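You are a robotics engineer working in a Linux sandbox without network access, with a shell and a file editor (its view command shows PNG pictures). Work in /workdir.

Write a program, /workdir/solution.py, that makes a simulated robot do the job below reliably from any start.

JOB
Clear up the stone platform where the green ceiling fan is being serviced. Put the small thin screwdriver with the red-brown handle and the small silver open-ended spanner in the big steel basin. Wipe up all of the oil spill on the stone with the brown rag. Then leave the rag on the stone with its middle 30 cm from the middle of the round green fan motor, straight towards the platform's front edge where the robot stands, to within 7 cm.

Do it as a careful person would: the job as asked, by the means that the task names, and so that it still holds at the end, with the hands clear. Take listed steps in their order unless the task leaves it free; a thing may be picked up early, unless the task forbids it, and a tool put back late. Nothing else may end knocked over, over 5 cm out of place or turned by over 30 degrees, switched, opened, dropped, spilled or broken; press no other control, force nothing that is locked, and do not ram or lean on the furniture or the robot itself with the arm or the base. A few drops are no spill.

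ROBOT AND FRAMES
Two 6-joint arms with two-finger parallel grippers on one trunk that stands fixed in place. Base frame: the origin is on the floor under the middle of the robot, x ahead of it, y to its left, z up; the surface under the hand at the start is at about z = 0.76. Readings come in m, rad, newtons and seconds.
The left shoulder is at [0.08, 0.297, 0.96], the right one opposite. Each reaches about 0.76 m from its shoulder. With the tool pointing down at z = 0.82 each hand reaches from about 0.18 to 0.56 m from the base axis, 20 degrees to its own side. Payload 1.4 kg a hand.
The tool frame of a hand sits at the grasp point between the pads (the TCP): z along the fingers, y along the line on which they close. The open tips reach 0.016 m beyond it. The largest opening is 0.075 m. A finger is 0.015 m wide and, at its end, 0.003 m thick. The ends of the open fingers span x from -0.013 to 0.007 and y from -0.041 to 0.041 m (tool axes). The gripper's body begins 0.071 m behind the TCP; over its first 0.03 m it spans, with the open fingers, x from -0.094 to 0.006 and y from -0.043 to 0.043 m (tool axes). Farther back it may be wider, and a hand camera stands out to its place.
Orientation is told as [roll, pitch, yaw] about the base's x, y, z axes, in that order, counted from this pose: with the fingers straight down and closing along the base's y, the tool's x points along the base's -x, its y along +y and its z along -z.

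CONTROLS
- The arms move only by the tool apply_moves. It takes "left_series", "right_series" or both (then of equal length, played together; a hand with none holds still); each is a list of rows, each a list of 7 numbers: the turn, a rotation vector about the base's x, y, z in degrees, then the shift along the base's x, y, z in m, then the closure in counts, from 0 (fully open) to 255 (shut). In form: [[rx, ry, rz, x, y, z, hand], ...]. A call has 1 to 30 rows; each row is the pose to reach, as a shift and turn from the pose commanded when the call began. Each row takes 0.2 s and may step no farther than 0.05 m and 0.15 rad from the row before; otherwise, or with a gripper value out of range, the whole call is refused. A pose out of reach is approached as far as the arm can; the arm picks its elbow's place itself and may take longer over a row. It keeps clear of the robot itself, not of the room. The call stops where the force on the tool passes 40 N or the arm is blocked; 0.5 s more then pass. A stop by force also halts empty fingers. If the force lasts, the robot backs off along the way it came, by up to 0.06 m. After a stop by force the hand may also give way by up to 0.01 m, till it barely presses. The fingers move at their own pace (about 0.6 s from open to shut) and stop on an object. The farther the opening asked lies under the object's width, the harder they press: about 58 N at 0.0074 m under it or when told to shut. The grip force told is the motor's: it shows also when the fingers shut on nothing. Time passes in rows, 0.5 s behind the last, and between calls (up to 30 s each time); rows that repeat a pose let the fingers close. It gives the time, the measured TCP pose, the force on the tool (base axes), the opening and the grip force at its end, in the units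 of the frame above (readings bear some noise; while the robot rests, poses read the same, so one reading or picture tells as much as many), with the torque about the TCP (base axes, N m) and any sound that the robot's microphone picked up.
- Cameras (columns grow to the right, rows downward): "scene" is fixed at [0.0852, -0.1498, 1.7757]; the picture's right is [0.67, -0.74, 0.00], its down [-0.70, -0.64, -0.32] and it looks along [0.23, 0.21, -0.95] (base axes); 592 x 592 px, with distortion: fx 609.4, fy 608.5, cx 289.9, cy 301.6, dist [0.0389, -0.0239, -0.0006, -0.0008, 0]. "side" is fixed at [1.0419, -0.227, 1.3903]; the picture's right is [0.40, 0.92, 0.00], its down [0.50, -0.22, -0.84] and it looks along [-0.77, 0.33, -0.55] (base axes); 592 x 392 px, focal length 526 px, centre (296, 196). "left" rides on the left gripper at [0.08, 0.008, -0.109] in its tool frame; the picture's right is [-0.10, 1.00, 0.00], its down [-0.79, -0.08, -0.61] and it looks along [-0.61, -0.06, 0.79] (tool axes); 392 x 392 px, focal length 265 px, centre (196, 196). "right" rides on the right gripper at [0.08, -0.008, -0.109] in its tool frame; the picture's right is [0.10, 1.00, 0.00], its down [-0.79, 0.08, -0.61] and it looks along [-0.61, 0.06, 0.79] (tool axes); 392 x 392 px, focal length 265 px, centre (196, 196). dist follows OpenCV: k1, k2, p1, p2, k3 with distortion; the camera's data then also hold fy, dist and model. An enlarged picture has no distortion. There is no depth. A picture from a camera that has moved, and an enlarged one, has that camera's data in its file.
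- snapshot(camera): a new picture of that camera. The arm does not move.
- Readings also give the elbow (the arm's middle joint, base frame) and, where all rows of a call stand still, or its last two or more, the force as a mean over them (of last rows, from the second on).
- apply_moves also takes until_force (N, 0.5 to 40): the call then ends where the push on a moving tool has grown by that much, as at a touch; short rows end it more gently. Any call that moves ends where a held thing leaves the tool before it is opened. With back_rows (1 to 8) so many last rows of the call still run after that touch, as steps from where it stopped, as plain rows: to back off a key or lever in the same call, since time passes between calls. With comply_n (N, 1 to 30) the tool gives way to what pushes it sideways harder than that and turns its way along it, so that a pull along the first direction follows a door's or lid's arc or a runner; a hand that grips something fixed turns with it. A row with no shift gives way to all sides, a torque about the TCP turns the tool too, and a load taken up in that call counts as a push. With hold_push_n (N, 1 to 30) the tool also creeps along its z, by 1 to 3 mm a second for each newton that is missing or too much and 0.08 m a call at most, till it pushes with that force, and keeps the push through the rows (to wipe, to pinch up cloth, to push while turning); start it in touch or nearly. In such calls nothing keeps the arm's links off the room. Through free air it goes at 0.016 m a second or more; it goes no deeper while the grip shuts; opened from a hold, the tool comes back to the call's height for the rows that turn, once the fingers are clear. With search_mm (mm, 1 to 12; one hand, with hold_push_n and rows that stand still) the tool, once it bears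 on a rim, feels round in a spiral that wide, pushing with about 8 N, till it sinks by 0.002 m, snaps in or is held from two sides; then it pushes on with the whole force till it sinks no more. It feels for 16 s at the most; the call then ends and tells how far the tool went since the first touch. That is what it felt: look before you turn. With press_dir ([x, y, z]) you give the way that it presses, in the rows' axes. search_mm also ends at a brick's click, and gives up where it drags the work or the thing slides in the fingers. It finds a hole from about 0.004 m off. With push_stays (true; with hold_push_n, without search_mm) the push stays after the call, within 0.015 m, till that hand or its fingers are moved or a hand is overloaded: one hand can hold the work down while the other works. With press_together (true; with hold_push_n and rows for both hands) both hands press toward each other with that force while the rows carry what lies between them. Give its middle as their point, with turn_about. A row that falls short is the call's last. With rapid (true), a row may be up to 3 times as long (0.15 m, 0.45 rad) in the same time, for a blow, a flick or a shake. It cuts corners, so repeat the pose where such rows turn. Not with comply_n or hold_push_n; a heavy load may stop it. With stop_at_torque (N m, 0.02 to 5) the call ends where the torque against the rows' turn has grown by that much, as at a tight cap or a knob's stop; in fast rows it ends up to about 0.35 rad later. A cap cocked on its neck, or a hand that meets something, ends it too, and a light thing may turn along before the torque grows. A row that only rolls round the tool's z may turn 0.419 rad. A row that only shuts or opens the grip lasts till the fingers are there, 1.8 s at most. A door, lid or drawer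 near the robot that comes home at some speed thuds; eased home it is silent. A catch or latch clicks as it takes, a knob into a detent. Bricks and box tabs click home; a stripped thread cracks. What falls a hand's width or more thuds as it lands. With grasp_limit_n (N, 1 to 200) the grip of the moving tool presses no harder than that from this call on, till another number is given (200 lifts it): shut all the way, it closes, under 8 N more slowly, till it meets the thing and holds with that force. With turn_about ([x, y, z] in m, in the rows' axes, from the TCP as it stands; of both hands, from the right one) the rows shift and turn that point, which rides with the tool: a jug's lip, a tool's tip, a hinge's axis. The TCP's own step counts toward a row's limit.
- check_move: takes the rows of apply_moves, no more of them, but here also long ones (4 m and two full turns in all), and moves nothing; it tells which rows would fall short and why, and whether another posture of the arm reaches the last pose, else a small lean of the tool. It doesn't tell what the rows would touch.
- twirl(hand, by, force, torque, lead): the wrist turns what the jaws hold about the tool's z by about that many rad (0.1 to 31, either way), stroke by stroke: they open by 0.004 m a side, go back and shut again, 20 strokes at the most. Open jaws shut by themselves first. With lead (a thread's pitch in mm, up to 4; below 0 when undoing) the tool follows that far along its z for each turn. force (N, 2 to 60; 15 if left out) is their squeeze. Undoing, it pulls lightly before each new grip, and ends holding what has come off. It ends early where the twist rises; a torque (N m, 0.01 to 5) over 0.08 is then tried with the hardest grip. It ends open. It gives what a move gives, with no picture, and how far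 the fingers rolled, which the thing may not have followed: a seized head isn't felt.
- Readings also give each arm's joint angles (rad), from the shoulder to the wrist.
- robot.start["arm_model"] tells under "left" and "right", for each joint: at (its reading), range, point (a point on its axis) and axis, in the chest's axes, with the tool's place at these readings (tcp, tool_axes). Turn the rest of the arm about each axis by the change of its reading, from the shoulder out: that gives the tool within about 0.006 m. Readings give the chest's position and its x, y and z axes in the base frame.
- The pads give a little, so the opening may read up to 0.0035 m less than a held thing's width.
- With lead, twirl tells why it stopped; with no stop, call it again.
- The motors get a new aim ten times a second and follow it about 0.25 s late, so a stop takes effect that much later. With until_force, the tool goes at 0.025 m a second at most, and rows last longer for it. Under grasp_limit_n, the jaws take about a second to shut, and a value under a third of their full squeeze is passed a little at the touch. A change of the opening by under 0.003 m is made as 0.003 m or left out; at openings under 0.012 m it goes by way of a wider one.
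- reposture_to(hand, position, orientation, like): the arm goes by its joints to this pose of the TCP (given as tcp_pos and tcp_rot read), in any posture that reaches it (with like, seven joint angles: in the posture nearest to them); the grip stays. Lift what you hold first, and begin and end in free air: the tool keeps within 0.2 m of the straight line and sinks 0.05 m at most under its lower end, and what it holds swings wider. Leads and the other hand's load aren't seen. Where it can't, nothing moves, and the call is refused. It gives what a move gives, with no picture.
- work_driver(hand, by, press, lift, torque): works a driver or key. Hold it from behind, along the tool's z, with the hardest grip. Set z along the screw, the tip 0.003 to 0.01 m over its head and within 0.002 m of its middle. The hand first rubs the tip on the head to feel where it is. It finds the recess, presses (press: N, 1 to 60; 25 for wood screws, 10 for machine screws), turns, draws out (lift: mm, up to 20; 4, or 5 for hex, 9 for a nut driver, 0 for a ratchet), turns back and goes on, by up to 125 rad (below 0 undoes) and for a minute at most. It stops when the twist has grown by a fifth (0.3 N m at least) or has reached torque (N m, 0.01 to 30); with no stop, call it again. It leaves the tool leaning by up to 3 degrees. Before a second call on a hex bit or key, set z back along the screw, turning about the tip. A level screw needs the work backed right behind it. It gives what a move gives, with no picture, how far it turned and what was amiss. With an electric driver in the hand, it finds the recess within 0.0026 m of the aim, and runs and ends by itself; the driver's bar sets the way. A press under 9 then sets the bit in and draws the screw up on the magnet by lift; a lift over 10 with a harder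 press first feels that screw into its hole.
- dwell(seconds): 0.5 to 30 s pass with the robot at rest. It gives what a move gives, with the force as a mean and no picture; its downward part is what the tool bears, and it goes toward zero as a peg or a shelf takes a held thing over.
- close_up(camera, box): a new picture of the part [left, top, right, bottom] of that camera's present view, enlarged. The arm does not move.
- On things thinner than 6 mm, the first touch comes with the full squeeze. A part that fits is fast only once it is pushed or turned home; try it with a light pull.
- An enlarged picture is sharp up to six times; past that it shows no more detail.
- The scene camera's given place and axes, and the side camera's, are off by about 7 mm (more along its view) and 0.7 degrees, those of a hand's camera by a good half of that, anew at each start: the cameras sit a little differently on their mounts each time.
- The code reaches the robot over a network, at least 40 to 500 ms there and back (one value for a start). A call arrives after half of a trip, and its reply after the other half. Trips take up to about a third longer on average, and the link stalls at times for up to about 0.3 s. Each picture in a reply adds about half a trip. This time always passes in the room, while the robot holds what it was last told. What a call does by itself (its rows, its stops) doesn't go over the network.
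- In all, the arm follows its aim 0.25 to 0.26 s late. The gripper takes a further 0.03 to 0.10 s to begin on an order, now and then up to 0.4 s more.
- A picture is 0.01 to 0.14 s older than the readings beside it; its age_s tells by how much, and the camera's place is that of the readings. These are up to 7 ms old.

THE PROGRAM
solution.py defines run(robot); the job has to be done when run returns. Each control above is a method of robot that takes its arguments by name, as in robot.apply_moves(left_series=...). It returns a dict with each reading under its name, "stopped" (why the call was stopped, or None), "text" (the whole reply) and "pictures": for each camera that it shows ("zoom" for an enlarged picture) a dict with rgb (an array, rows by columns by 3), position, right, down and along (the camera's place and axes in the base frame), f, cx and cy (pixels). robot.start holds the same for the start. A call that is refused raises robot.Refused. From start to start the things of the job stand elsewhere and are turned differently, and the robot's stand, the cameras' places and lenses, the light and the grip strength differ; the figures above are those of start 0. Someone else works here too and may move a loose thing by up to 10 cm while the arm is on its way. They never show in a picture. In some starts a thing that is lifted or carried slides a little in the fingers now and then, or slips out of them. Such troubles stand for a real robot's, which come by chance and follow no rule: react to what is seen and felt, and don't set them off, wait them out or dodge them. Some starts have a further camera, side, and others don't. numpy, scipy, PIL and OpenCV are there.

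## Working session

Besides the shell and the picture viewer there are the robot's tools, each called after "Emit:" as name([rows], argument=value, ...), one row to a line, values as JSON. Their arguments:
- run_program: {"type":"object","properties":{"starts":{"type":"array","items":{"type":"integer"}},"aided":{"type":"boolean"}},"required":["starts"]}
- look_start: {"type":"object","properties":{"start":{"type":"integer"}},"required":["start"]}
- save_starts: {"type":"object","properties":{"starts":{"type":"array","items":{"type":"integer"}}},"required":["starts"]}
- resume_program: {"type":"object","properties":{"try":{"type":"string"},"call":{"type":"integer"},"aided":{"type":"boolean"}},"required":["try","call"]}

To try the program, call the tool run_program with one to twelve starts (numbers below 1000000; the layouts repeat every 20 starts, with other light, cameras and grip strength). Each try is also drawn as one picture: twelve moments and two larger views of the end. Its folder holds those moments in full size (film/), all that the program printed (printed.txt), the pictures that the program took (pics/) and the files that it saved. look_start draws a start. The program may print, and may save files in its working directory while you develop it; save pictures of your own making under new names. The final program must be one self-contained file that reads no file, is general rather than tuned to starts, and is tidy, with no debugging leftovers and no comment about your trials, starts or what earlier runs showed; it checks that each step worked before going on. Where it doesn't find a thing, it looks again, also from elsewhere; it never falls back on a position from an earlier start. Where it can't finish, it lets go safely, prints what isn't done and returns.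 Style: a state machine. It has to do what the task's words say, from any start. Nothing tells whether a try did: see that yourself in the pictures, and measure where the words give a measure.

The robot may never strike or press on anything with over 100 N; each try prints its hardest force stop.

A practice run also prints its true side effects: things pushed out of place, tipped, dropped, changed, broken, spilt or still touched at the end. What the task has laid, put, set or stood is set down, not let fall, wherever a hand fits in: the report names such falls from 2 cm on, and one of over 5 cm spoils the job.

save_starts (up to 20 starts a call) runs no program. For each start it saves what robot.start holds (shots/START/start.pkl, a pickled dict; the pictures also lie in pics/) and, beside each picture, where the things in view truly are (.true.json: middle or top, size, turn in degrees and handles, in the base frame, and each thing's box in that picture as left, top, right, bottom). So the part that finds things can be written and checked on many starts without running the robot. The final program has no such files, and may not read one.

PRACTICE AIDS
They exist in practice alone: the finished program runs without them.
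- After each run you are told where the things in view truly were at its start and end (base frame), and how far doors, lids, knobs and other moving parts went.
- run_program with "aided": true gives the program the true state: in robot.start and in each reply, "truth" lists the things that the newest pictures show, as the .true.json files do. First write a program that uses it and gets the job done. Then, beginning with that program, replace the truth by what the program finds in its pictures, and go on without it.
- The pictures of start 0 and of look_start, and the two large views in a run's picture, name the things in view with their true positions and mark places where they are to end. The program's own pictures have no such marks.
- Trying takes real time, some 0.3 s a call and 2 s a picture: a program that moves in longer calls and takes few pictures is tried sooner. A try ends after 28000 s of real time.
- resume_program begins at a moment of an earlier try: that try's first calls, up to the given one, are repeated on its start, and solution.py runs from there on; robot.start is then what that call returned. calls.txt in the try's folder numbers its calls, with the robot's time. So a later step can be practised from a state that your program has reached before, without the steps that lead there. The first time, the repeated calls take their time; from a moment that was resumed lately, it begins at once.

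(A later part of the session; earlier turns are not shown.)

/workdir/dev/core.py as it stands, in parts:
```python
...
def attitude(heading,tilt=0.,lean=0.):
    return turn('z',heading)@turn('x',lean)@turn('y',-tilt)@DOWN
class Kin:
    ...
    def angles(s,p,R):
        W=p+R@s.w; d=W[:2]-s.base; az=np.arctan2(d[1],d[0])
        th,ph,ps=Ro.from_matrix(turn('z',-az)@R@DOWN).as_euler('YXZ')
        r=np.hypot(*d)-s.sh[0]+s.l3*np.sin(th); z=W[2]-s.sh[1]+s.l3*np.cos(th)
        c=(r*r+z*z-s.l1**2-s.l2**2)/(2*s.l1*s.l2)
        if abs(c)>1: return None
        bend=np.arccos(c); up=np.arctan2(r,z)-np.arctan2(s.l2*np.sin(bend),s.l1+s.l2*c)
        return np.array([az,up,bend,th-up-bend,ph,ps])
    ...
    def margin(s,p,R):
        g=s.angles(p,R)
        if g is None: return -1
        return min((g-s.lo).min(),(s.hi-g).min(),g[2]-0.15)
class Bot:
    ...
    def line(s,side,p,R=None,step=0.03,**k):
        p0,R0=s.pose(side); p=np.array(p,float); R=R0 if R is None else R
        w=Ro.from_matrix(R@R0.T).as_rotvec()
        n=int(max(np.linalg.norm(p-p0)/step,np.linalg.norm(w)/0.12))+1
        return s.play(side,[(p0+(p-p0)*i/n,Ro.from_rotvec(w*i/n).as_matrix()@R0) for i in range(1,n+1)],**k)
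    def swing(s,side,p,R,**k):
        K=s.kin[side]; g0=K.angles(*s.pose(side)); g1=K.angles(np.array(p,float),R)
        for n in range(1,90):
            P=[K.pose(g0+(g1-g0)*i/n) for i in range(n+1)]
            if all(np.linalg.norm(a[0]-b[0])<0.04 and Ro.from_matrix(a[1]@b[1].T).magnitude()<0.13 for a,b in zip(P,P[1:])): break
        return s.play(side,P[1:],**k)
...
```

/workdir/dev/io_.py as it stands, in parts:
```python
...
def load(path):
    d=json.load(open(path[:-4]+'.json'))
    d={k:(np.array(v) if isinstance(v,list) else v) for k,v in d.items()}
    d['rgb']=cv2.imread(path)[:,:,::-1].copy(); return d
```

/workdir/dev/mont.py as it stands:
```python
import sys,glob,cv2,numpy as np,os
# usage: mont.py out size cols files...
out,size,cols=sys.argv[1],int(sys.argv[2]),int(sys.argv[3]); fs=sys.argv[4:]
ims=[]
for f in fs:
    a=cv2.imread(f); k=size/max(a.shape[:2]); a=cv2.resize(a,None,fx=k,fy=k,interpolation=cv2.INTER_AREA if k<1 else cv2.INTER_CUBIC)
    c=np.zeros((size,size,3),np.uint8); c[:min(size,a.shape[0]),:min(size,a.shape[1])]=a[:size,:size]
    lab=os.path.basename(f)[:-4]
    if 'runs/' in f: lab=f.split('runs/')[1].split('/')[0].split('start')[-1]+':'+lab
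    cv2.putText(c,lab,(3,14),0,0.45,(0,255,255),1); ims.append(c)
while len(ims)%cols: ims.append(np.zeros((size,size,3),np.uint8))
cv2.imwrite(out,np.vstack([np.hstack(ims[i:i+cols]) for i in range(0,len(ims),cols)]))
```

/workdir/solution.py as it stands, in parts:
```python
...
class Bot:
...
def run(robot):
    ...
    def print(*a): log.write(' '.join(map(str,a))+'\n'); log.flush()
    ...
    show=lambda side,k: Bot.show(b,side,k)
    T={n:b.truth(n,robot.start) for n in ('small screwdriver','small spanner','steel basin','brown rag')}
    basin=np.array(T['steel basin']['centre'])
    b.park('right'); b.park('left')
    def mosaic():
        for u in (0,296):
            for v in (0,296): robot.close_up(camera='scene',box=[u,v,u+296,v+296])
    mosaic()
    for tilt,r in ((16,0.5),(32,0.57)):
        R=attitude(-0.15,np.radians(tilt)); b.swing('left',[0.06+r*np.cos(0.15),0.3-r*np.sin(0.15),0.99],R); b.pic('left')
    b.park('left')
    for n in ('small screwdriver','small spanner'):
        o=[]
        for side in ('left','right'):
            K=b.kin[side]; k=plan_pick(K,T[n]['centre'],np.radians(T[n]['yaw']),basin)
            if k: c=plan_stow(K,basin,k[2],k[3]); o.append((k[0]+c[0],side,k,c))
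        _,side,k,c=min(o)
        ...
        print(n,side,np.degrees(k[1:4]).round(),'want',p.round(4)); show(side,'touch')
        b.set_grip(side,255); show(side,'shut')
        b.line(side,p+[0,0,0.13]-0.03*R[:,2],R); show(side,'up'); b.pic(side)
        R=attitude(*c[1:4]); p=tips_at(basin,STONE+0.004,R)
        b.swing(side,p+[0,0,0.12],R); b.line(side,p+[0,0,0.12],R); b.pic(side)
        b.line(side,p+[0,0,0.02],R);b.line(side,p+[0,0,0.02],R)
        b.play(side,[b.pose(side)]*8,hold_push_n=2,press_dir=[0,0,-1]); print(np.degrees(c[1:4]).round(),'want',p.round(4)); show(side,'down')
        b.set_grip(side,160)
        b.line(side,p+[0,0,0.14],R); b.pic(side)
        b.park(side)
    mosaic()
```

```bash
cd /workdir/dev; cat > t.py <<'E'
from core import *
d=pickle.load(open('../shots/0/start.pkl','rb'))
K=Kin(d,'left')
for z in (0.8,0.85,0.9,0.95,1.0,1.05):
    o=[]
    for t in (0,10,20,30,40,50):
        rs=[r for r in np.arange(0.1,0.8,0.005) if K.margin(np.array([0.06+r,0.3,z]),attitude(0,np.radians(t)))>0.05]
        o.append(f'{t}: {min(rs):.2f}-{max(rs):.2f}' if rs else f'{t}: none')
    print(z,o)
E
python3 t.py
```

```text
0.8 ['0: 0.10-0.48', '10: 0.10-0.52', '20: 0.12-0.57', '30: 0.17-0.61', '40: 0.23-0.65', '50: 0.27-0.69']
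0.85 ['0: 0.10-0.47', '10: 0.10-0.51', '20: 0.10-0.56', '30: 0.10-0.60', '40: 0.12-0.64', '50: 0.24-0.68']
0.9 ['0: 0.10-0.45', '10: 0.10-0.50', '20: 0.10-0.54', '30: 0.10-0.59', '40: 0.10-0.63', '50: 0.15-0.67']
0.95 ['0: 0.10-0.41', '10: 0.10-0.47', '20: 0.10-0.52', '30: 0.10-0.57', '40: 0.10-0.61', '50: 0.12-0.66']
1.0 ['0: 0.12-0.33', '10: 0.10-0.43', '20: 0.10-0.49', '30: 0.10-0.54', '40: 0.10-0.59', '50: 0.10-0.64']
1.05 ['0: none', '10: 0.18-0.33', '20: 0.13-0.44', '30: 0.10-0.50', '40: 0.10-0.56', '50: 0.10-0.61']
```

```bash
cd /workdir; sed -i 's/((16,0.5),(32,0.57))/((18,0.47),(32,0.54))/' solution.py; cd dev; python3 mock.py 2 8 11 13 14 16 17 18 19 6
```

```text
2 []
8 ['  !! out of reach right [ 0.458 -0.131  0.946]']
11 []Traceback (most recent call last):
  File "/workdir/dev/mock.py", line 29, in <module>
    with contextlib.redirect_stdout(f): runpy.run_path("/workdir/solution.py")['run'](Mock(n))
                                        ~~~~~~~~~~~~~~~~~~~~~~~~~~~~~~~~~~~~~~~~~~~~~^^^^^^^^^
  File "/workdir/solution.py", line 169, in run
    b.swing(side,p+[0,0,0.12],R); b.line(side,p+[0,0,0.12],R); b.pic(side)
    ~~~~~~~^^^^^^^^^^^^^^^^^^^^^
  File "/workdir/solution.py", line 68, in swing
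    P=[K.pose(g0+(g1-g0)*i/n) for i in range(n+1)]
                  ~~^~~
TypeError: unsupported operand type(s) for -: 'NoneType' and 'float'
```

```bash
cd /workdir; python3 - <<'E'
for f in ('solution.py','dev/core.py'):
    s=open(f).read()
    s=s.replace("        if abs(c)>1: return None\n","        c=np.clip(c,-1,1)\n")
    s=s.replace("b.swing(side,p+[0,0,0.12],R); b.line(side,p+[0,0,0.12],R)","b.swing(side,p+[0,0,0.11],R); b.line(side,p+[0,0,0.11],R)")
    s=s.replace("b.line(side,p+[0,0,0.14],R); b.pic","b.line(side,p+[0,0,0.11],R); b.pic")
    open(f,'w').write(s)
E
cd dev; python3 mock.py 13 14 16 17 18 19 6
```

```text
13 ['  !! out of reach left [0.549 0.224 0.974]', '  !! out of reach left [0.554 0.187 0.965]', '  !! out of reach left [0.555 0.149 0.955]', '  !! out of reach left [0.552 0.111 0.944]', '  !! out of reach left [0.555 0.11  0.935]', '  !! out of reach left [0.544 0.082 0.93 ]', '  !! out of reach left [0.531 0.054 0.925]']
14 ['  !! out of reach right [ 0.508 -0.092  0.951]', '  !! out of reach right [ 0.497 -0.056  0.942]', '  !! out of reach right [ 0.5   -0.054  0.934]']
16 []
17 []
18 ['  !! out of reach right [ 0.565 -0.141  0.957]', '  !! out of reach right [ 0.561 -0.104  0.949]', '  !! out of reach right [ 0.553 -0.067  0.941]']
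19 []
6 []
```

Emit:
run_program(starts=[28,33,34,36,38,39], aided=true)

```text
start 28: the program ran to its end; ended at 73 s after 57 calls; force stops 0; side effects: none; picture: runs/006_start28/film.png
truly, at the start (base frame, m): small spanner middle [0.458, -0.131, 0.762], turned -92.0 degrees; steel basin middle [0.29, -0.18, 0.797], turned -90.0 degrees; small screwdriver middle [0.322, 0.042, 0.765], turned 138.0 degrees; brown rag middle [0.617, 0.0, 0.774], its own corners [[0.55, 0.093, 0.761], [0.546, -0.058, 0.761], [0.664, -0.052, 0.761], [0.697, 0.015, 0.761]], 45% lying open; platform middle top [0.5, 0.2, 0.76], turned -90.0 degrees; pry bar middle [0.458, -0.338, 0.767], turned -162.0 degrees; steel parts dish middle [0.27, -0.77, 0.781], turned -90.0 degrees; red pliers handle middle [0.568, -0.303, 0.773], turned to -0.0 degrees (shut 0.0, open 32.0); red pliers middle [0.56, -0.28, 0.77], turned -179.0 degrees
truly, at the end (base frame, m): small spanner middle [0.293, -0.193, 0.775], turned 121.0 degrees; steel basin middle [0.29, -0.18, 0.797], turned -90.0 degrees; small screwdriver middle [0.285, -0.179, 0.769], turned 123.0 degrees; brown rag middle [0.617, 0.0, 0.774], its own corners [[0.55, 0.093, 0.761], [0.546, -0.058, 0.761], [0.664, -0.052, 0.761], [0.697, 0.015, 0.761]], 45% lying open; platform middle top [0.5, 0.2, 0.76], turned -90.0 degrees; steel parts dish middle [0.27, -0.77, 0.781], turned -90.0 degrees; pry bar middle [0.458, -0.338, 0.767], turned -162.0 degrees; red pliers handle middle [0.568, -0.303, 0.773], turned to -0.0 degrees (shut 0.0, open 32.0)
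truly, parts that move: red pliers handle turns from 0 (shut) to 32 (open) degrees: -0 at the start, -0 to -0 on the way, -0 at the end; green motor shaft turns from 0 (shut) to 360 (open) degrees: -0 at the start, -0 to -0 on the way, -0 at the end; blue pliers handle turns from 0 (shut) to 32 (open) degrees: 0 at the start, 0 to 0 on the way, 0 at the end

start 33: the program ran to its end; ended at 93 s after 57 calls; force stops 0; side effects: none; picture: runs/006_start33/film.png
truly, at the start (base frame, m): small spanner middle [0.558, 0.103, 0.762], turned 84.0 degrees; steel basin middle [0.39, -0.13, 0.797], turned -90.0 degrees; small screwdriver middle [0.406, 0.206, 0.765], turned 117.0 degrees; brown rag middle [0.717, 0.05, 0.774], its own corners [[0.65, 0.143, 0.761], [0.646, -0.007, 0.761], [0.764, -0.001, 0.761], [0.797, 0.065, 0.761]], 45% lying open; platform middle top [0.6, 0.25, 0.76], turned -90.0 degrees; pry bar middle [0.558, -0.287, 0.767], turned -162.0 degrees; red pliers handle middle [0.668, -0.253, 0.773], turned to -0.0 degrees (shut 0.0, open 32.0); red pliers middle [0.66, -0.23, 0.77], turned -179.0 degrees; blue pliers handle middle [0.686, -0.19, 0.766], turned to 0.0 degrees (shut 0.0, open 32.0); blue pliers middle [0.671, -0.178, 0.766], turned -159.0 degrees; wire connector middle [0.785, -0.205, 0.772], turned -90.0 degrees; old bearing middle [0.781, -0.175, 0.769], turned -90.0 degrees; hex nut middle [0.804, -0.217, 0.767], turned -65.0 degrees; centre punch middle [0.81, -0.185, 0.802], turned 104.0 degrees; steel parts dish middle [0.37, -0.72, 0.781], turned -90.0 degrees; plastic jar middle [0.815, -0.183, 0.85], turned -90.0 degrees
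truly, at the end (base frame, m): small spanner middle [0.396, -0.147, 0.766], turned 17.0 degrees; steel basin middle [0.39, -0.13, 0.797], turned -90.0 degrees; small screwdriver middle [0.387, -0.131, 0.769], turned -160.0 degrees; brown rag middle [0.717, 0.05, 0.774], its own corners [[0.65, 0.143, 0.761], [0.646, -0.007, 0.761], [0.764, -0.001, 0.761], [0.797, 0.065, 0.761]], 45% lying open; platform middle top [0.6, 0.25, 0.76], turned -90.0 degrees; steel parts dish middle [0.37, -0.72, 0.781], turned -90.0 degrees
truly, parts that move: red pliers handle turns from 0 (shut) to 32 (open) degrees: -0 at the start, -0 to -0 on the way, -0 at the end; blue pliers handle turns from 0 (shut) to 32 (open) degrees: 0 at the start, 0 to 0 on the way, 0 at the end; green motor shaft turns from 0 (shut) to 360 (open) degrees: -0 at the start, -0 to -0 on the way, -0 at the end

start 34: the program ran to its end; ended at 99 s after 57 calls; force stops 0; side effects: none; picture: runs/006_start34/film.png
truly, at the start (base frame, m): small spanner middle [0.51, -0.046, 0.762], turned -123.0 degrees; steel basin middle [0.34, -0.13, 0.797], turned -90.0 degrees; small screwdriver middle [0.373, 0.14, 0.765], turned -129.0 degrees; brown rag middle [0.667, 0.05, 0.774], its own corners [[0.6, 0.143, 0.761], [0.596, -0.007, 0.761], [0.714, -0.001, 0.761], [0.747, 0.065, 0.761]], 45% lying open; platform middle top [0.55, 0.25, 0.76], turned -90.0 degrees; pry bar middle [0.508, -0.287, 0.767], turned -162.0 degrees; red pliers handle middle [0.618, -0.253, 0.773], turned to -0.0 degrees (shut 0.0, open 32.0); red pliers middle [0.61, -0.23, 0.77], turned -179.0 degrees; blue pliers handle middle [0.636, -0.19, 0.766], turned to 0.0 degrees (shut 0.0, open 32.0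); blue pliers middle [0.621, -0.178, 0.766], turned -159.0 degrees; wire connector middle [0.735, -0.205, 0.772], turned -90.0 degrees; old bearing middle [0.731, -0.175, 0.769], turned -90.0 degrees; hex nut middle [0.754, -0.217, 0.767], turned -65.0 degrees; centre punch middle [0.76, -0.185, 0.802], turned 104.0 degrees; plastic jar middle [0.765, -0.183, 0.85], turned -90.0 degrees; green screwdriver middle [0.774, -0.181, 0.814], turned 103.0 degrees
truly, at the end (base frame, m): small spanner middle [0.343, -0.132, 0.774], turned 117.0 degrees; steel basin middle [0.34, -0.13, 0.797], turned -90.0 degrees; small screwdriver middle [0.341, -0.124, 0.769], turned 17.0 degrees; brown rag middle [0.667, 0.05, 0.774], its own corners [[0.6, 0.143, 0.761], [0.596, -0.007, 0.761], [0.714, -0.001, 0.761], [0.747, 0.065, 0.761]], 45% lying open; platform middle top [0.55, 0.25, 0.76], turned -90.0 degrees; steel parts dish middle [0.32, -0.72, 0.781], turned -90.0 degrees; pry bar middle [0.508, -0.287, 0.767], turned -162.0 degrees; grease tin middle [0.36, -0.88, 0.776], turned -90.0 degrees
truly, parts that move: red pliers handle turns from 0 (shut) to 32 (open) degrees: -0 at the start, -0 to -0 on the way, -0 at the end; blue pliers handle turns from 0 (shut) to 32 (open) degrees: 0 at the start, 0 to 0 on the way, 0 at the end; green motor shaft turns from 0 (shut) to 360 (open) degrees: -0 at the start, -0 to -0 on the way, -0 at the end; parts case latch turns from 0 (shut) to 90 (open) degrees: -0 at the start, -0 to -0 on the way, -0 at the end

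start 36: the program ran to its end; ended at 79 s after 57 calls; force stops 0; side effects: none; picture: runs/006_start36/film.png
truly, at the start (base frame, m): small spanner middle [0.55, 0.093, 0.762], turned -101.0 degrees; steel basin middle [0.39, -0.08, 0.797], turned -90.0 degrees; small screwdriver middle [0.325, 0.303, 0.765], turned 66.0 degrees; brown rag middle [0.717, 0.1, 0.774], its own corners [[0.65, 0.193, 0.761], [0.646, 0.043, 0.761], [0.764, 0.049, 0.761], [0.797, 0.115, 0.761]], 45% lying open; platform middle top [0.6, 0.3, 0.76], turned -90.0 degrees; pry bar middle [0.558, -0.237, 0.767], turned -162.0 degrees; red pliers handle middle [0.668, -0.203, 0.773], turned to -0.0 degrees (shut 0.0, open 32.0); red pliers middle [0.66, -0.18, 0.77], turned -179.0 degrees; blue pliers handle middle [0.686, -0.14, 0.766], turned to 0.0 degrees (shut 0.0, open 32.0); blue pliers middle [0.671, -0.128, 0.766], turned -159.0 degrees; steel parts dish middle [0.37, -0.67, 0.781], turned -90.0 degrees; wire connector middle [0.785, -0.155, 0.772], turned -90.0 degrees; old bearing middle [0.781, -0.125, 0.769], turned -90.0 degrees; hex nut middle [0.804, -0.167, 0.767], turned -65.0 degrees
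truly, at the end (base frame, m): small spanner middle [0.385, -0.07, 0.775], turned -151.0 degrees; steel basin middle [0.39, -0.08, 0.797], turned -90.0 degrees; small screwdriver middle [0.393, -0.072, 0.769], turned -46.0 degrees; brown rag middle [0.717, 0.1, 0.774], its own corners [[0.65, 0.193, 0.761], [0.646, 0.043, 0.761], [0.764, 0.049, 0.761], [0.797, 0.115, 0.761]], 45% lying open; platform middle top [0.6, 0.3, 0.76], turned -90.0 degrees; steel parts dish middle [0.37, -0.67, 0.781], turned -90.0 degrees; grease tin middle [0.41, -0.83, 0.776], turned -90.0 degrees; dusting brush middle [0.29, -0.89, 0.768], turned 82.0 degrees
truly, parts that move: red pliers handle turns from 0 (shut) to 32 (open) degrees: -0 at the start, -0 to -0 on the way, -0 at the end; blue pliers handle turns from 0 (shut) to 32 (open) degrees: 0 at the start, 0 to 0 on the way, 0 at the end; green motor shaft turns from 0 (shut) to 360 (open) degrees: -0 at the start, -0 to -0 on the way, -0 at the end; second middle drawer unit drawer slides from 0 (shut) to 455 (open) mm: 0 at the start, 0 to 0 on the way, 0 at the end

start 38: the program ran to its end; ended at 98 s after 57 calls; force stops 0; side effects: none; picture: runs/006_start38/film.png
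truly, at the start (base frame, m): small spanner middle [0.57, -0.054, 0.762], turned 61.0 degrees; steel basin middle [0.39, -0.13, 0.797], turned -90.0 degrees; small screwdriver middle [0.309, 0.083, 0.765], turned 147.0 degrees; brown rag middle [0.717, 0.05, 0.774], its own corners [[0.65, 0.143, 0.761], [0.646, -0.007, 0.761], [0.764, -0.001, 0.761], [0.797, 0.065, 0.761]], 45% lying open; platform middle top [0.6, 0.25, 0.76], turned -90.0 degrees; pry bar middle [0.558, -0.287, 0.767], turned -162.0 degrees; red pliers handle middle [0.668, -0.253, 0.773], turned to -0.0 degrees (shut 0.0, open 32.0); red pliers middle [0.66, -0.23, 0.77], turned -179.0 degrees; blue pliers handle middle [0.686, -0.19, 0.766], turned to 0.0 degrees (shut 0.0, open 32.0); blue pliers middle [0.671, -0.178, 0.766], turned -159.0 degrees; wire connector middle [0.785, -0.205, 0.772], turned -90.0 degrees; old bearing middle [0.781, -0.175, 0.769], turned -90.0 degrees; hex nut middle [0.804, -0.217, 0.767], turned -65.0 degrees; centre punch middle [0.81, -0.185, 0.802], turned 104.0 degrees; plastic jar middle [0.815, -0.183, 0.85], turned -90.0 degrees; green screwdriver middle [0.824, -0.181, 0.814], turned 103.0 degrees
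truly, at the end (base frame, m): small spanner middle [0.582, -0.059, 0.762], turned 61.0 degrees; steel basin middle [0.39, -0.13, 0.797], turned -90.0 degrees; small screwdriver middle [0.397, -0.152, 0.769], turned -61.0 degrees; brown rag middle [0.717, 0.05, 0.774], its own corners [[0.65, 0.143, 0.761], [0.646, -0.007, 0.761], [0.764, -0.001, 0.761], [0.797, 0.065, 0.761]], 45% lying open; platform middle top [0.6, 0.25, 0.76], turned -90.0 degrees; steel parts dish middle [0.37, -0.72, 0.781], turned -90.0 degrees; pry bar middle [0.558, -0.287, 0.767], turned -162.0 degrees
truly, parts that move: red pliers handle turns from 0 (shut) to 32 (open) degrees: -0 at the start, -0 to -0 on the way, -0 at the end; blue pliers handle turns from 0 (shut) to 32 (open) degrees: 0 at the start, 0 to 0 on the way, 0 at the end; green motor shaft turns from 0 (shut) to 360 (open) degrees: -0 at the start, -0 to -0 on the way, -0 at the end

start 39: the program ran to its end; ended at 74 s after 57 calls; force stops 0; side effects: none; picture: runs/006_start39/film.png
truly, at the start (base frame, m): small spanner middle [0.439, 0.149, 0.762], turned 166.0 degrees; steel basin middle [0.29, -0.08, 0.797], turned -90.0 degrees; small screwdriver middle [0.216, 0.143, 0.765], turned -128.0 degrees; brown rag middle [0.617, 0.1, 0.774], its own corners [[0.55, 0.193, 0.761], [0.546, 0.043, 0.761], [0.664, 0.049, 0.761], [0.697, 0.115, 0.761]], 45% lying open; platform middle top [0.5, 0.3, 0.76], turned -90.0 degrees; pry bar middle [0.458, -0.237, 0.767], turned -162.0 degrees; red pliers handle middle [0.568, -0.203, 0.773], turned to -0.0 degrees (shut 0.0, open 32.0); red pliers middle [0.56, -0.18, 0.77], turned -179.0 degrees; blue pliers handle middle [0.586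, -0.14, 0.766], turned to 0.0 degrees (shut 0.0, open 32.0); blue pliers middle [0.571, -0.128, 0.766], turned -159.0 degrees; wire connector middle [0.685, -0.155, 0.772], turned -90.0 degrees; old bearing middle [0.681, -0.125, 0.769], turned -90.0 degrees; centre punch middle [0.71, -0.135, 0.802], turned 104.0 degrees; plastic jar middle [0.715, -0.133, 0.85], turned -90.0 degrees; empty sack middle [0.695, -0.486, 0.775], its own corners [[0.521, -0.368, 0.763], [0.533, -0.616, 0.76], [0.852, -0.645, 0.761], [0.883, -0.388, 0.772]], 72% lying open; green screwdriver middle [0.724, -0.131, 0.814], turned 103.0 degrees
truly, at the end (base frame, m): small spanner middle [0.293, -0.085, 0.766], turned 57.0 degrees; steel basin middle [0.29, -0.08, 0.797], turned -90.0 degrees; small screwdriver middle [0.216, 0.143, 0.765], turned -128.0 degrees; brown rag middle [0.617, 0.1, 0.774], its own corners [[0.55, 0.193, 0.761], [0.546, 0.043, 0.761], [0.664, 0.049, 0.761], [0.697, 0.115, 0.761]], 45% lying open; platform middle top [0.5, 0.3, 0.76], turned -90.0 degrees; steel parts dish middle [0.27, -0.67, 0.781], turned -90.0 degrees; grease tin middle [0.31, -0.83, 0.776], turned -90.0 degrees; pry bar middle [0.458, -0.237, 0.767], turned -162.0 degrees; dusting brush middle [0.19, -0.89, 0.768], turned 82.0 degrees
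truly, parts that move: red pliers handle turns from 0 (shut) to 32 (open) degrees: -0 at the start, -0 to -0 on the way, -0 at the end; blue pliers handle turns from 0 (shut) to 32 (open) degrees: 0 at the start, 0 to 0 on the way, 0 at the end; green motor shaft turns from 0 (shut) to 360 (open) degrees: -0 at the start, -0 to -0 on the way, -0 at the end
```

```bash
cd /workdir; for d in runs/006*; do echo $d; cat $d/log.txt | cut -c1-170; done
```

```text
runs/006_start28
small screwdriver right [318.   0.   0.] want [0.3198 0.044  0.776 ]
26.1 right [0.3195, 0.0431, 0.7809] [-0.002, 0.0, -0.728] F [-1.6, -1.5, 5.1] w 0.0399 0.0 touch []
27.3 right [0.3235, 0.0472, 0.7802] [0.017, 0.002, -0.729] F [-4.0, -3.1, 3.4] w 0.009 55.4 shut []
29.1 right [0.3149, 0.0387, 0.9177] [-0.043, 0.004, -0.735] F [-1.6, -1.1, -3.9] w 0.009 55.3 up []
[-60.   8.   0.] want [ 0.2874 -0.1755  0.7794]
36.4 right [0.2877, -0.1769, 0.7891] [-0.004, -0.143, -1.047] F [-0.1, 1.2, 2.2] w 0.009 54.4 down []
small spanner right [88. -4.  0.] want [ 0.4579 -0.1329  0.7762]
53.7 right [0.4583, -0.1345, 0.7794] [0.0, 0.071, 1.534] F [-2.4, -0.6, 4.9] w 0.0393 0.0 touch []
54.9 right [0.4619, -0.1336, 0.7787] [-0.016, 0.07, 1.534] F [-3.6, -0.8, 4.0] w 0.009 55.4 shut []
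56.7 right [0.4534, -0.1339, 0.9222] [0.026, 0.084, 1.541] F [-3.7, -3.6, -2.7] w 0.009 55.2 up []
[-60.   8.   0.] want [ 0.2874 -0.1755  0.7794]
66.7 right [0.2877, -0.1759, 0.7937] [-0.002, -0.14, -1.049] F [-0.4, 0.1, 4.5] w 0.009 55.2 down []
runs/006_start33
small screwdriver left [297.   0.   0.] want [0.4046 0.2087 0.776 ]
30.2 left [0.4055, 0.2093, 0.7765] [0.005, 0.0, -1.101] F [-2.4, -0.3, 5.0] w 0.0399 0.0 touch []
31.9 left [0.4012, 0.2082, 0.7761] [-0.016, 0.001, -1.096] F [0.8, -2.1, 5.0] w 0.0087 54.6 shut []
33.9 left [0.4035, 0.2113, 0.9218] [-0.014, 0.014, -1.096] F [-3.0, 0.1, -2.7] w 0.0087 55.0 up []
[15. 12. -8.] want [ 0.3834 -0.1296  0.7789]
44.4 left [0.386, -0.1336, 0.7885] [-0.162, -0.213, 0.298] F [0.4, 0.0, 3.8] w 0.0087 54.9 down []
small spanner left [ 84. -12.  -5.] want [0.5566 0.1035 0.7762]
67.0 left [0.5542, 0.1028, 0.7777] [-0.078, 0.213, 1.45] F [-4.4, 1.3, 4.4] w 0.0395 0.9 touch []
68.7 left [0.5533, 0.1017, 0.7763] [-0.075, 0.218, 1.449] F [-5.9, 1.5, 4.1] w 0.0091 54.6 shut []
70.9 left [0.5539, 0.1077, 0.9165] [-0.073, 0.208, 1.454] F [10.8, -2.4, 1.6] w 0.0091 55.0 up []
[15. 12. -8.] want [ 0.3834 -0.1296  0.7789]
81.1 left [0.3858, -0.1343, 0.8055] [-0.166, -0.216, 0.293] F [1.4, -1.4, 4.5] w 0.0091 54.8 down []
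runs/006_start34
small screwdriver left [-129.    0.    0.] want [0.3749 0.1423 0.776 ]
33.3 left [0.3746, 0.1417, 0.7782] [-0.004, 0.001, -2.255] F [-1.4, 1.3, 5.2] w 0.0399 0.1 touch []
34.8 left [0.3762, 0.1406, 0.7783] [0.0, 0.001, -2.255] F [-1.2, 0.0, 4.8] w 0.0084 58.1 shut []
37.0 left [0.3723, 0.1444, 0.9227] [-0.03, 0.0, -2.255] F [3.8, -3.0, -0.4] w 0.0084 58.3 up []
[15.  8. -8.] want [ 0.3344 -0.1293  0.7793]
49.5 left [0.3344, -0.1303, 0.7847] [-0.145, -0.141, 0.279] F [0.1, 0.2, 5.2] w 0.0084 57.7 down []
small spanner right [57. 12. -5.] want [ 0.5055 -0.0505  0.775 ]
74.1 right [0.5048, -0.0511, 0.7788] [-0.089, -0.204, 1.014] F [-5.8, -3.7, 4.6] w 0.0399 0.1 touch []
75.6 right [0.5052, -0.0501, 0.7781] [-0.093, -0.206, 1.018] F [-4.3, -3.2, 3.4] w 0.0087 58.0 shut []
77.7 right [0.4984, -0.0552, 0.9243] [-0.085, -0.197, 1.016] F [-9.8, -5.7, -2.2] w 0.0087 58.2 up []
[-60.  12.   0.] want [ 0.3369 -0.1246  0.779 ]
89.2 right [0.3364, -0.1249, 0.7901] [0.005, -0.213, -1.047] F [-0.7, 0.6, 3.5] w 0.0087 57.8 down []
runs/006_start36
small screwdriver left [66.  0.  0.] want [0.3238 0.3003 0.776 ]
24.5 left [0.3245, 0.301, 0.7765] [0.003, 0.0, 1.155] F [0.6, -0.2, 1.7] w 0.0399 0.0 touch []
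26.0 left [0.324, 0.3006, 0.776] [0.007, 0.0, 1.15] F [-1.0, 0.4, 2.5] w 0.0088 57.6 shut []
27.9 left [0.3196, 0.2997, 0.9281] [0.012, 0.005, 1.15] F [0.5, -0.6, -4.1] w 0.0088 58.2 up []
[-45.  12.   0.] want [ 0.3856 -0.0756  0.779 ]
37.8 left [0.3865, -0.0766, 0.798] [0.002, -0.206, -0.787] F [3.6, -3.9, 5.0] w 0.0088 57.5 down []
small spanner left [ 79.   0. -10.] want [0.5467 0.0906 0.7758]
58.4 left [0.5489, 0.0896, 0.7813] [-0.185, 0.0, 1.381] F [-2.9, -0.1, 3.1] w 0.0395 0.1 touch []
59.7 left [0.5471, 0.0899, 0.7791] [-0.178, 0.0, 1.376] F [-3.7, 0.2, 2.9] w 0.0091 57.8 shut []
61.6 left [0.5411, 0.0931, 0.915] [-0.157, -0.003, 1.377] F [-1.4, 0.8, -2.8] w 0.0091 57.8 up []
[30.  8. -8.] want [ 0.3844 -0.0807  0.7793]
69.6 left [0.3819, -0.0804, 0.7961] [-0.138, -0.14, 0.536] F [-2.9, 3.5, 4.9] w 0.0091 57.9 down []
runs/006_start38
small screwdriver right [147.   0.   0.] want [0.3115 0.0814 0.776 ]
34.1 right [0.3113, 0.0822, 0.7825] [-0.002, 0.0, 2.569] F [-0.7, 0.1, 3.5] w 0.0398 0.1 touch []
35.8 right [0.3132, 0.085, 0.7817] [-0.01, 0.0, 2.573] F [-1.9, -3.6, 3.6] w 0.0085 56.4 shut []
38.0 right [0.3101, 0.0747, 0.9209] [0.042, 0.005, 2.568] F [-4.6, -7.5, -3.3] w 0.0085 55.6 up []
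[-60.   8.   0.] want [ 0.3874 -0.1255  0.7794]
52.0 right [0.389, -0.1257, 0.7876] [0.005, -0.138, -1.045] F [1.1, 1.4, 3.7] w 0.0085 55.9 down []
small spanner right [ 61.  20. -10.] want [ 0.5639 -0.0601  0.7738]
73.3 right [0.5678, -0.0577, 0.7868] [-0.194, -0.359, 1.131] F [0.6, -0.6, 5.7] w 0.0396 0.0 touch []
74.8 right [0.5677, -0.0573, 0.7866] [-0.193, -0.361, 1.128] F [-0.5, -1.3, 2.9] w 0.0 43.1 shut []
76.7 right [0.5518, -0.0675, 0.9224] [-0.18, -0.34, 1.121] F [-10.3, -6.3, -3.2] w 0.0 43.1 up []
[-60.  12.   0.] want [ 0.3869 -0.1246  0.779 ]
88.3 right [0.3868, -0.1252, 0.7921] [0.002, -0.215, -1.052] F [0.7, -0.8, 5.2] w 0.0 42.9 down []
runs/006_start39
small screwdriver left [-128.    0.    0.] want [0.2178 0.1454 0.776 ]
25.0 left [0.216, 0.1464, 0.8337] [0.002, 0.002, -2.242] F [0.2, -1.3, 2.1] w 0.04 0.0 touch ["left hand out of reach, approached as far as the arm can: row 1 (row 1: the
26.2 left [0.2159, 0.1472, 0.8324] [-0.006, 0.003, -2.243] F [-1.1, -1.0, 1.3] w 0.0 43.8 shut []
27.6 left [0.2169, 0.1463, 0.9296] [-0.01, 0.003, -2.238] F [0.0, -1.2, -2.9] w 0.0 44.2 up []
[-120.    8.    0.] want [ 0.2926 -0.0755  0.7794]
34.9 left [0.2915, -0.0766, 0.7798] [-0.005, -0.146, -2.091] F [-0.1, -0.6, 4.0] w 0.0 43.7 down []
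small spanner left [346.   4.   0.] want [0.435  0.15   0.7758]
53.3 left [0.4414, 0.15, 0.7759] [0.002, -0.085, -0.25] F [-0.5, 0.6, 4.1] w 0.0398 0.1 touch []
54.5 left [0.4412, 0.1477, 0.7757] [-0.012, -0.084, -0.248] F [-2.7, 0.9, 4.3] w 0.009 56.7 shut []
56.3 left [0.4275, 0.1553, 0.9152] [0.011, -0.038, -0.246] F [0.2, -0.1, -3.7] w 0.009 56.5 up []
[-120.    8.    0.] want [ 0.2926 -0.0755  0.7794]
65.3 left [0.2922, -0.0753, 0.7808] [-0.002, -0.138, -2.098] F [-0.7, 0.2, 3.6] w 0.009 56.9 down []
```

```bash
cd /workdir; grep "out of reach" runs/006*/log.txt | cut -c100-500; ls runs/006_start38/pics/*.png | xargs -n1 basename | tr '\n' ' '; python3 dev/mont.py dev/v.png 330 6 $(for s in 38 39; do ls runs/006_start$s/pics/*.png | grep -v -E "000_|zoom"; done)
```

```text
] w 0.04 0.0 touch ["left hand out of reach, approached as far as the arm can: row 1 (row 1: the arm would meet the robot's body; short by 0.0 m and 0.0 rad)"]
000_left.png 000_right.png 000_scene.png 000_side.png 004_zoom.png 005_zoom.png 006_zoom.png 007_zoom.png 010_left.png 012_left.png 018_right.png 020_right.png 028_right.png 032_right.png 039_right.png 045_right.png 047_right.png 055_right.png 059_right.png 066_right.png 069_zoom.png 070_zoom.png 071_zoom.png 072_zoom.png 
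```

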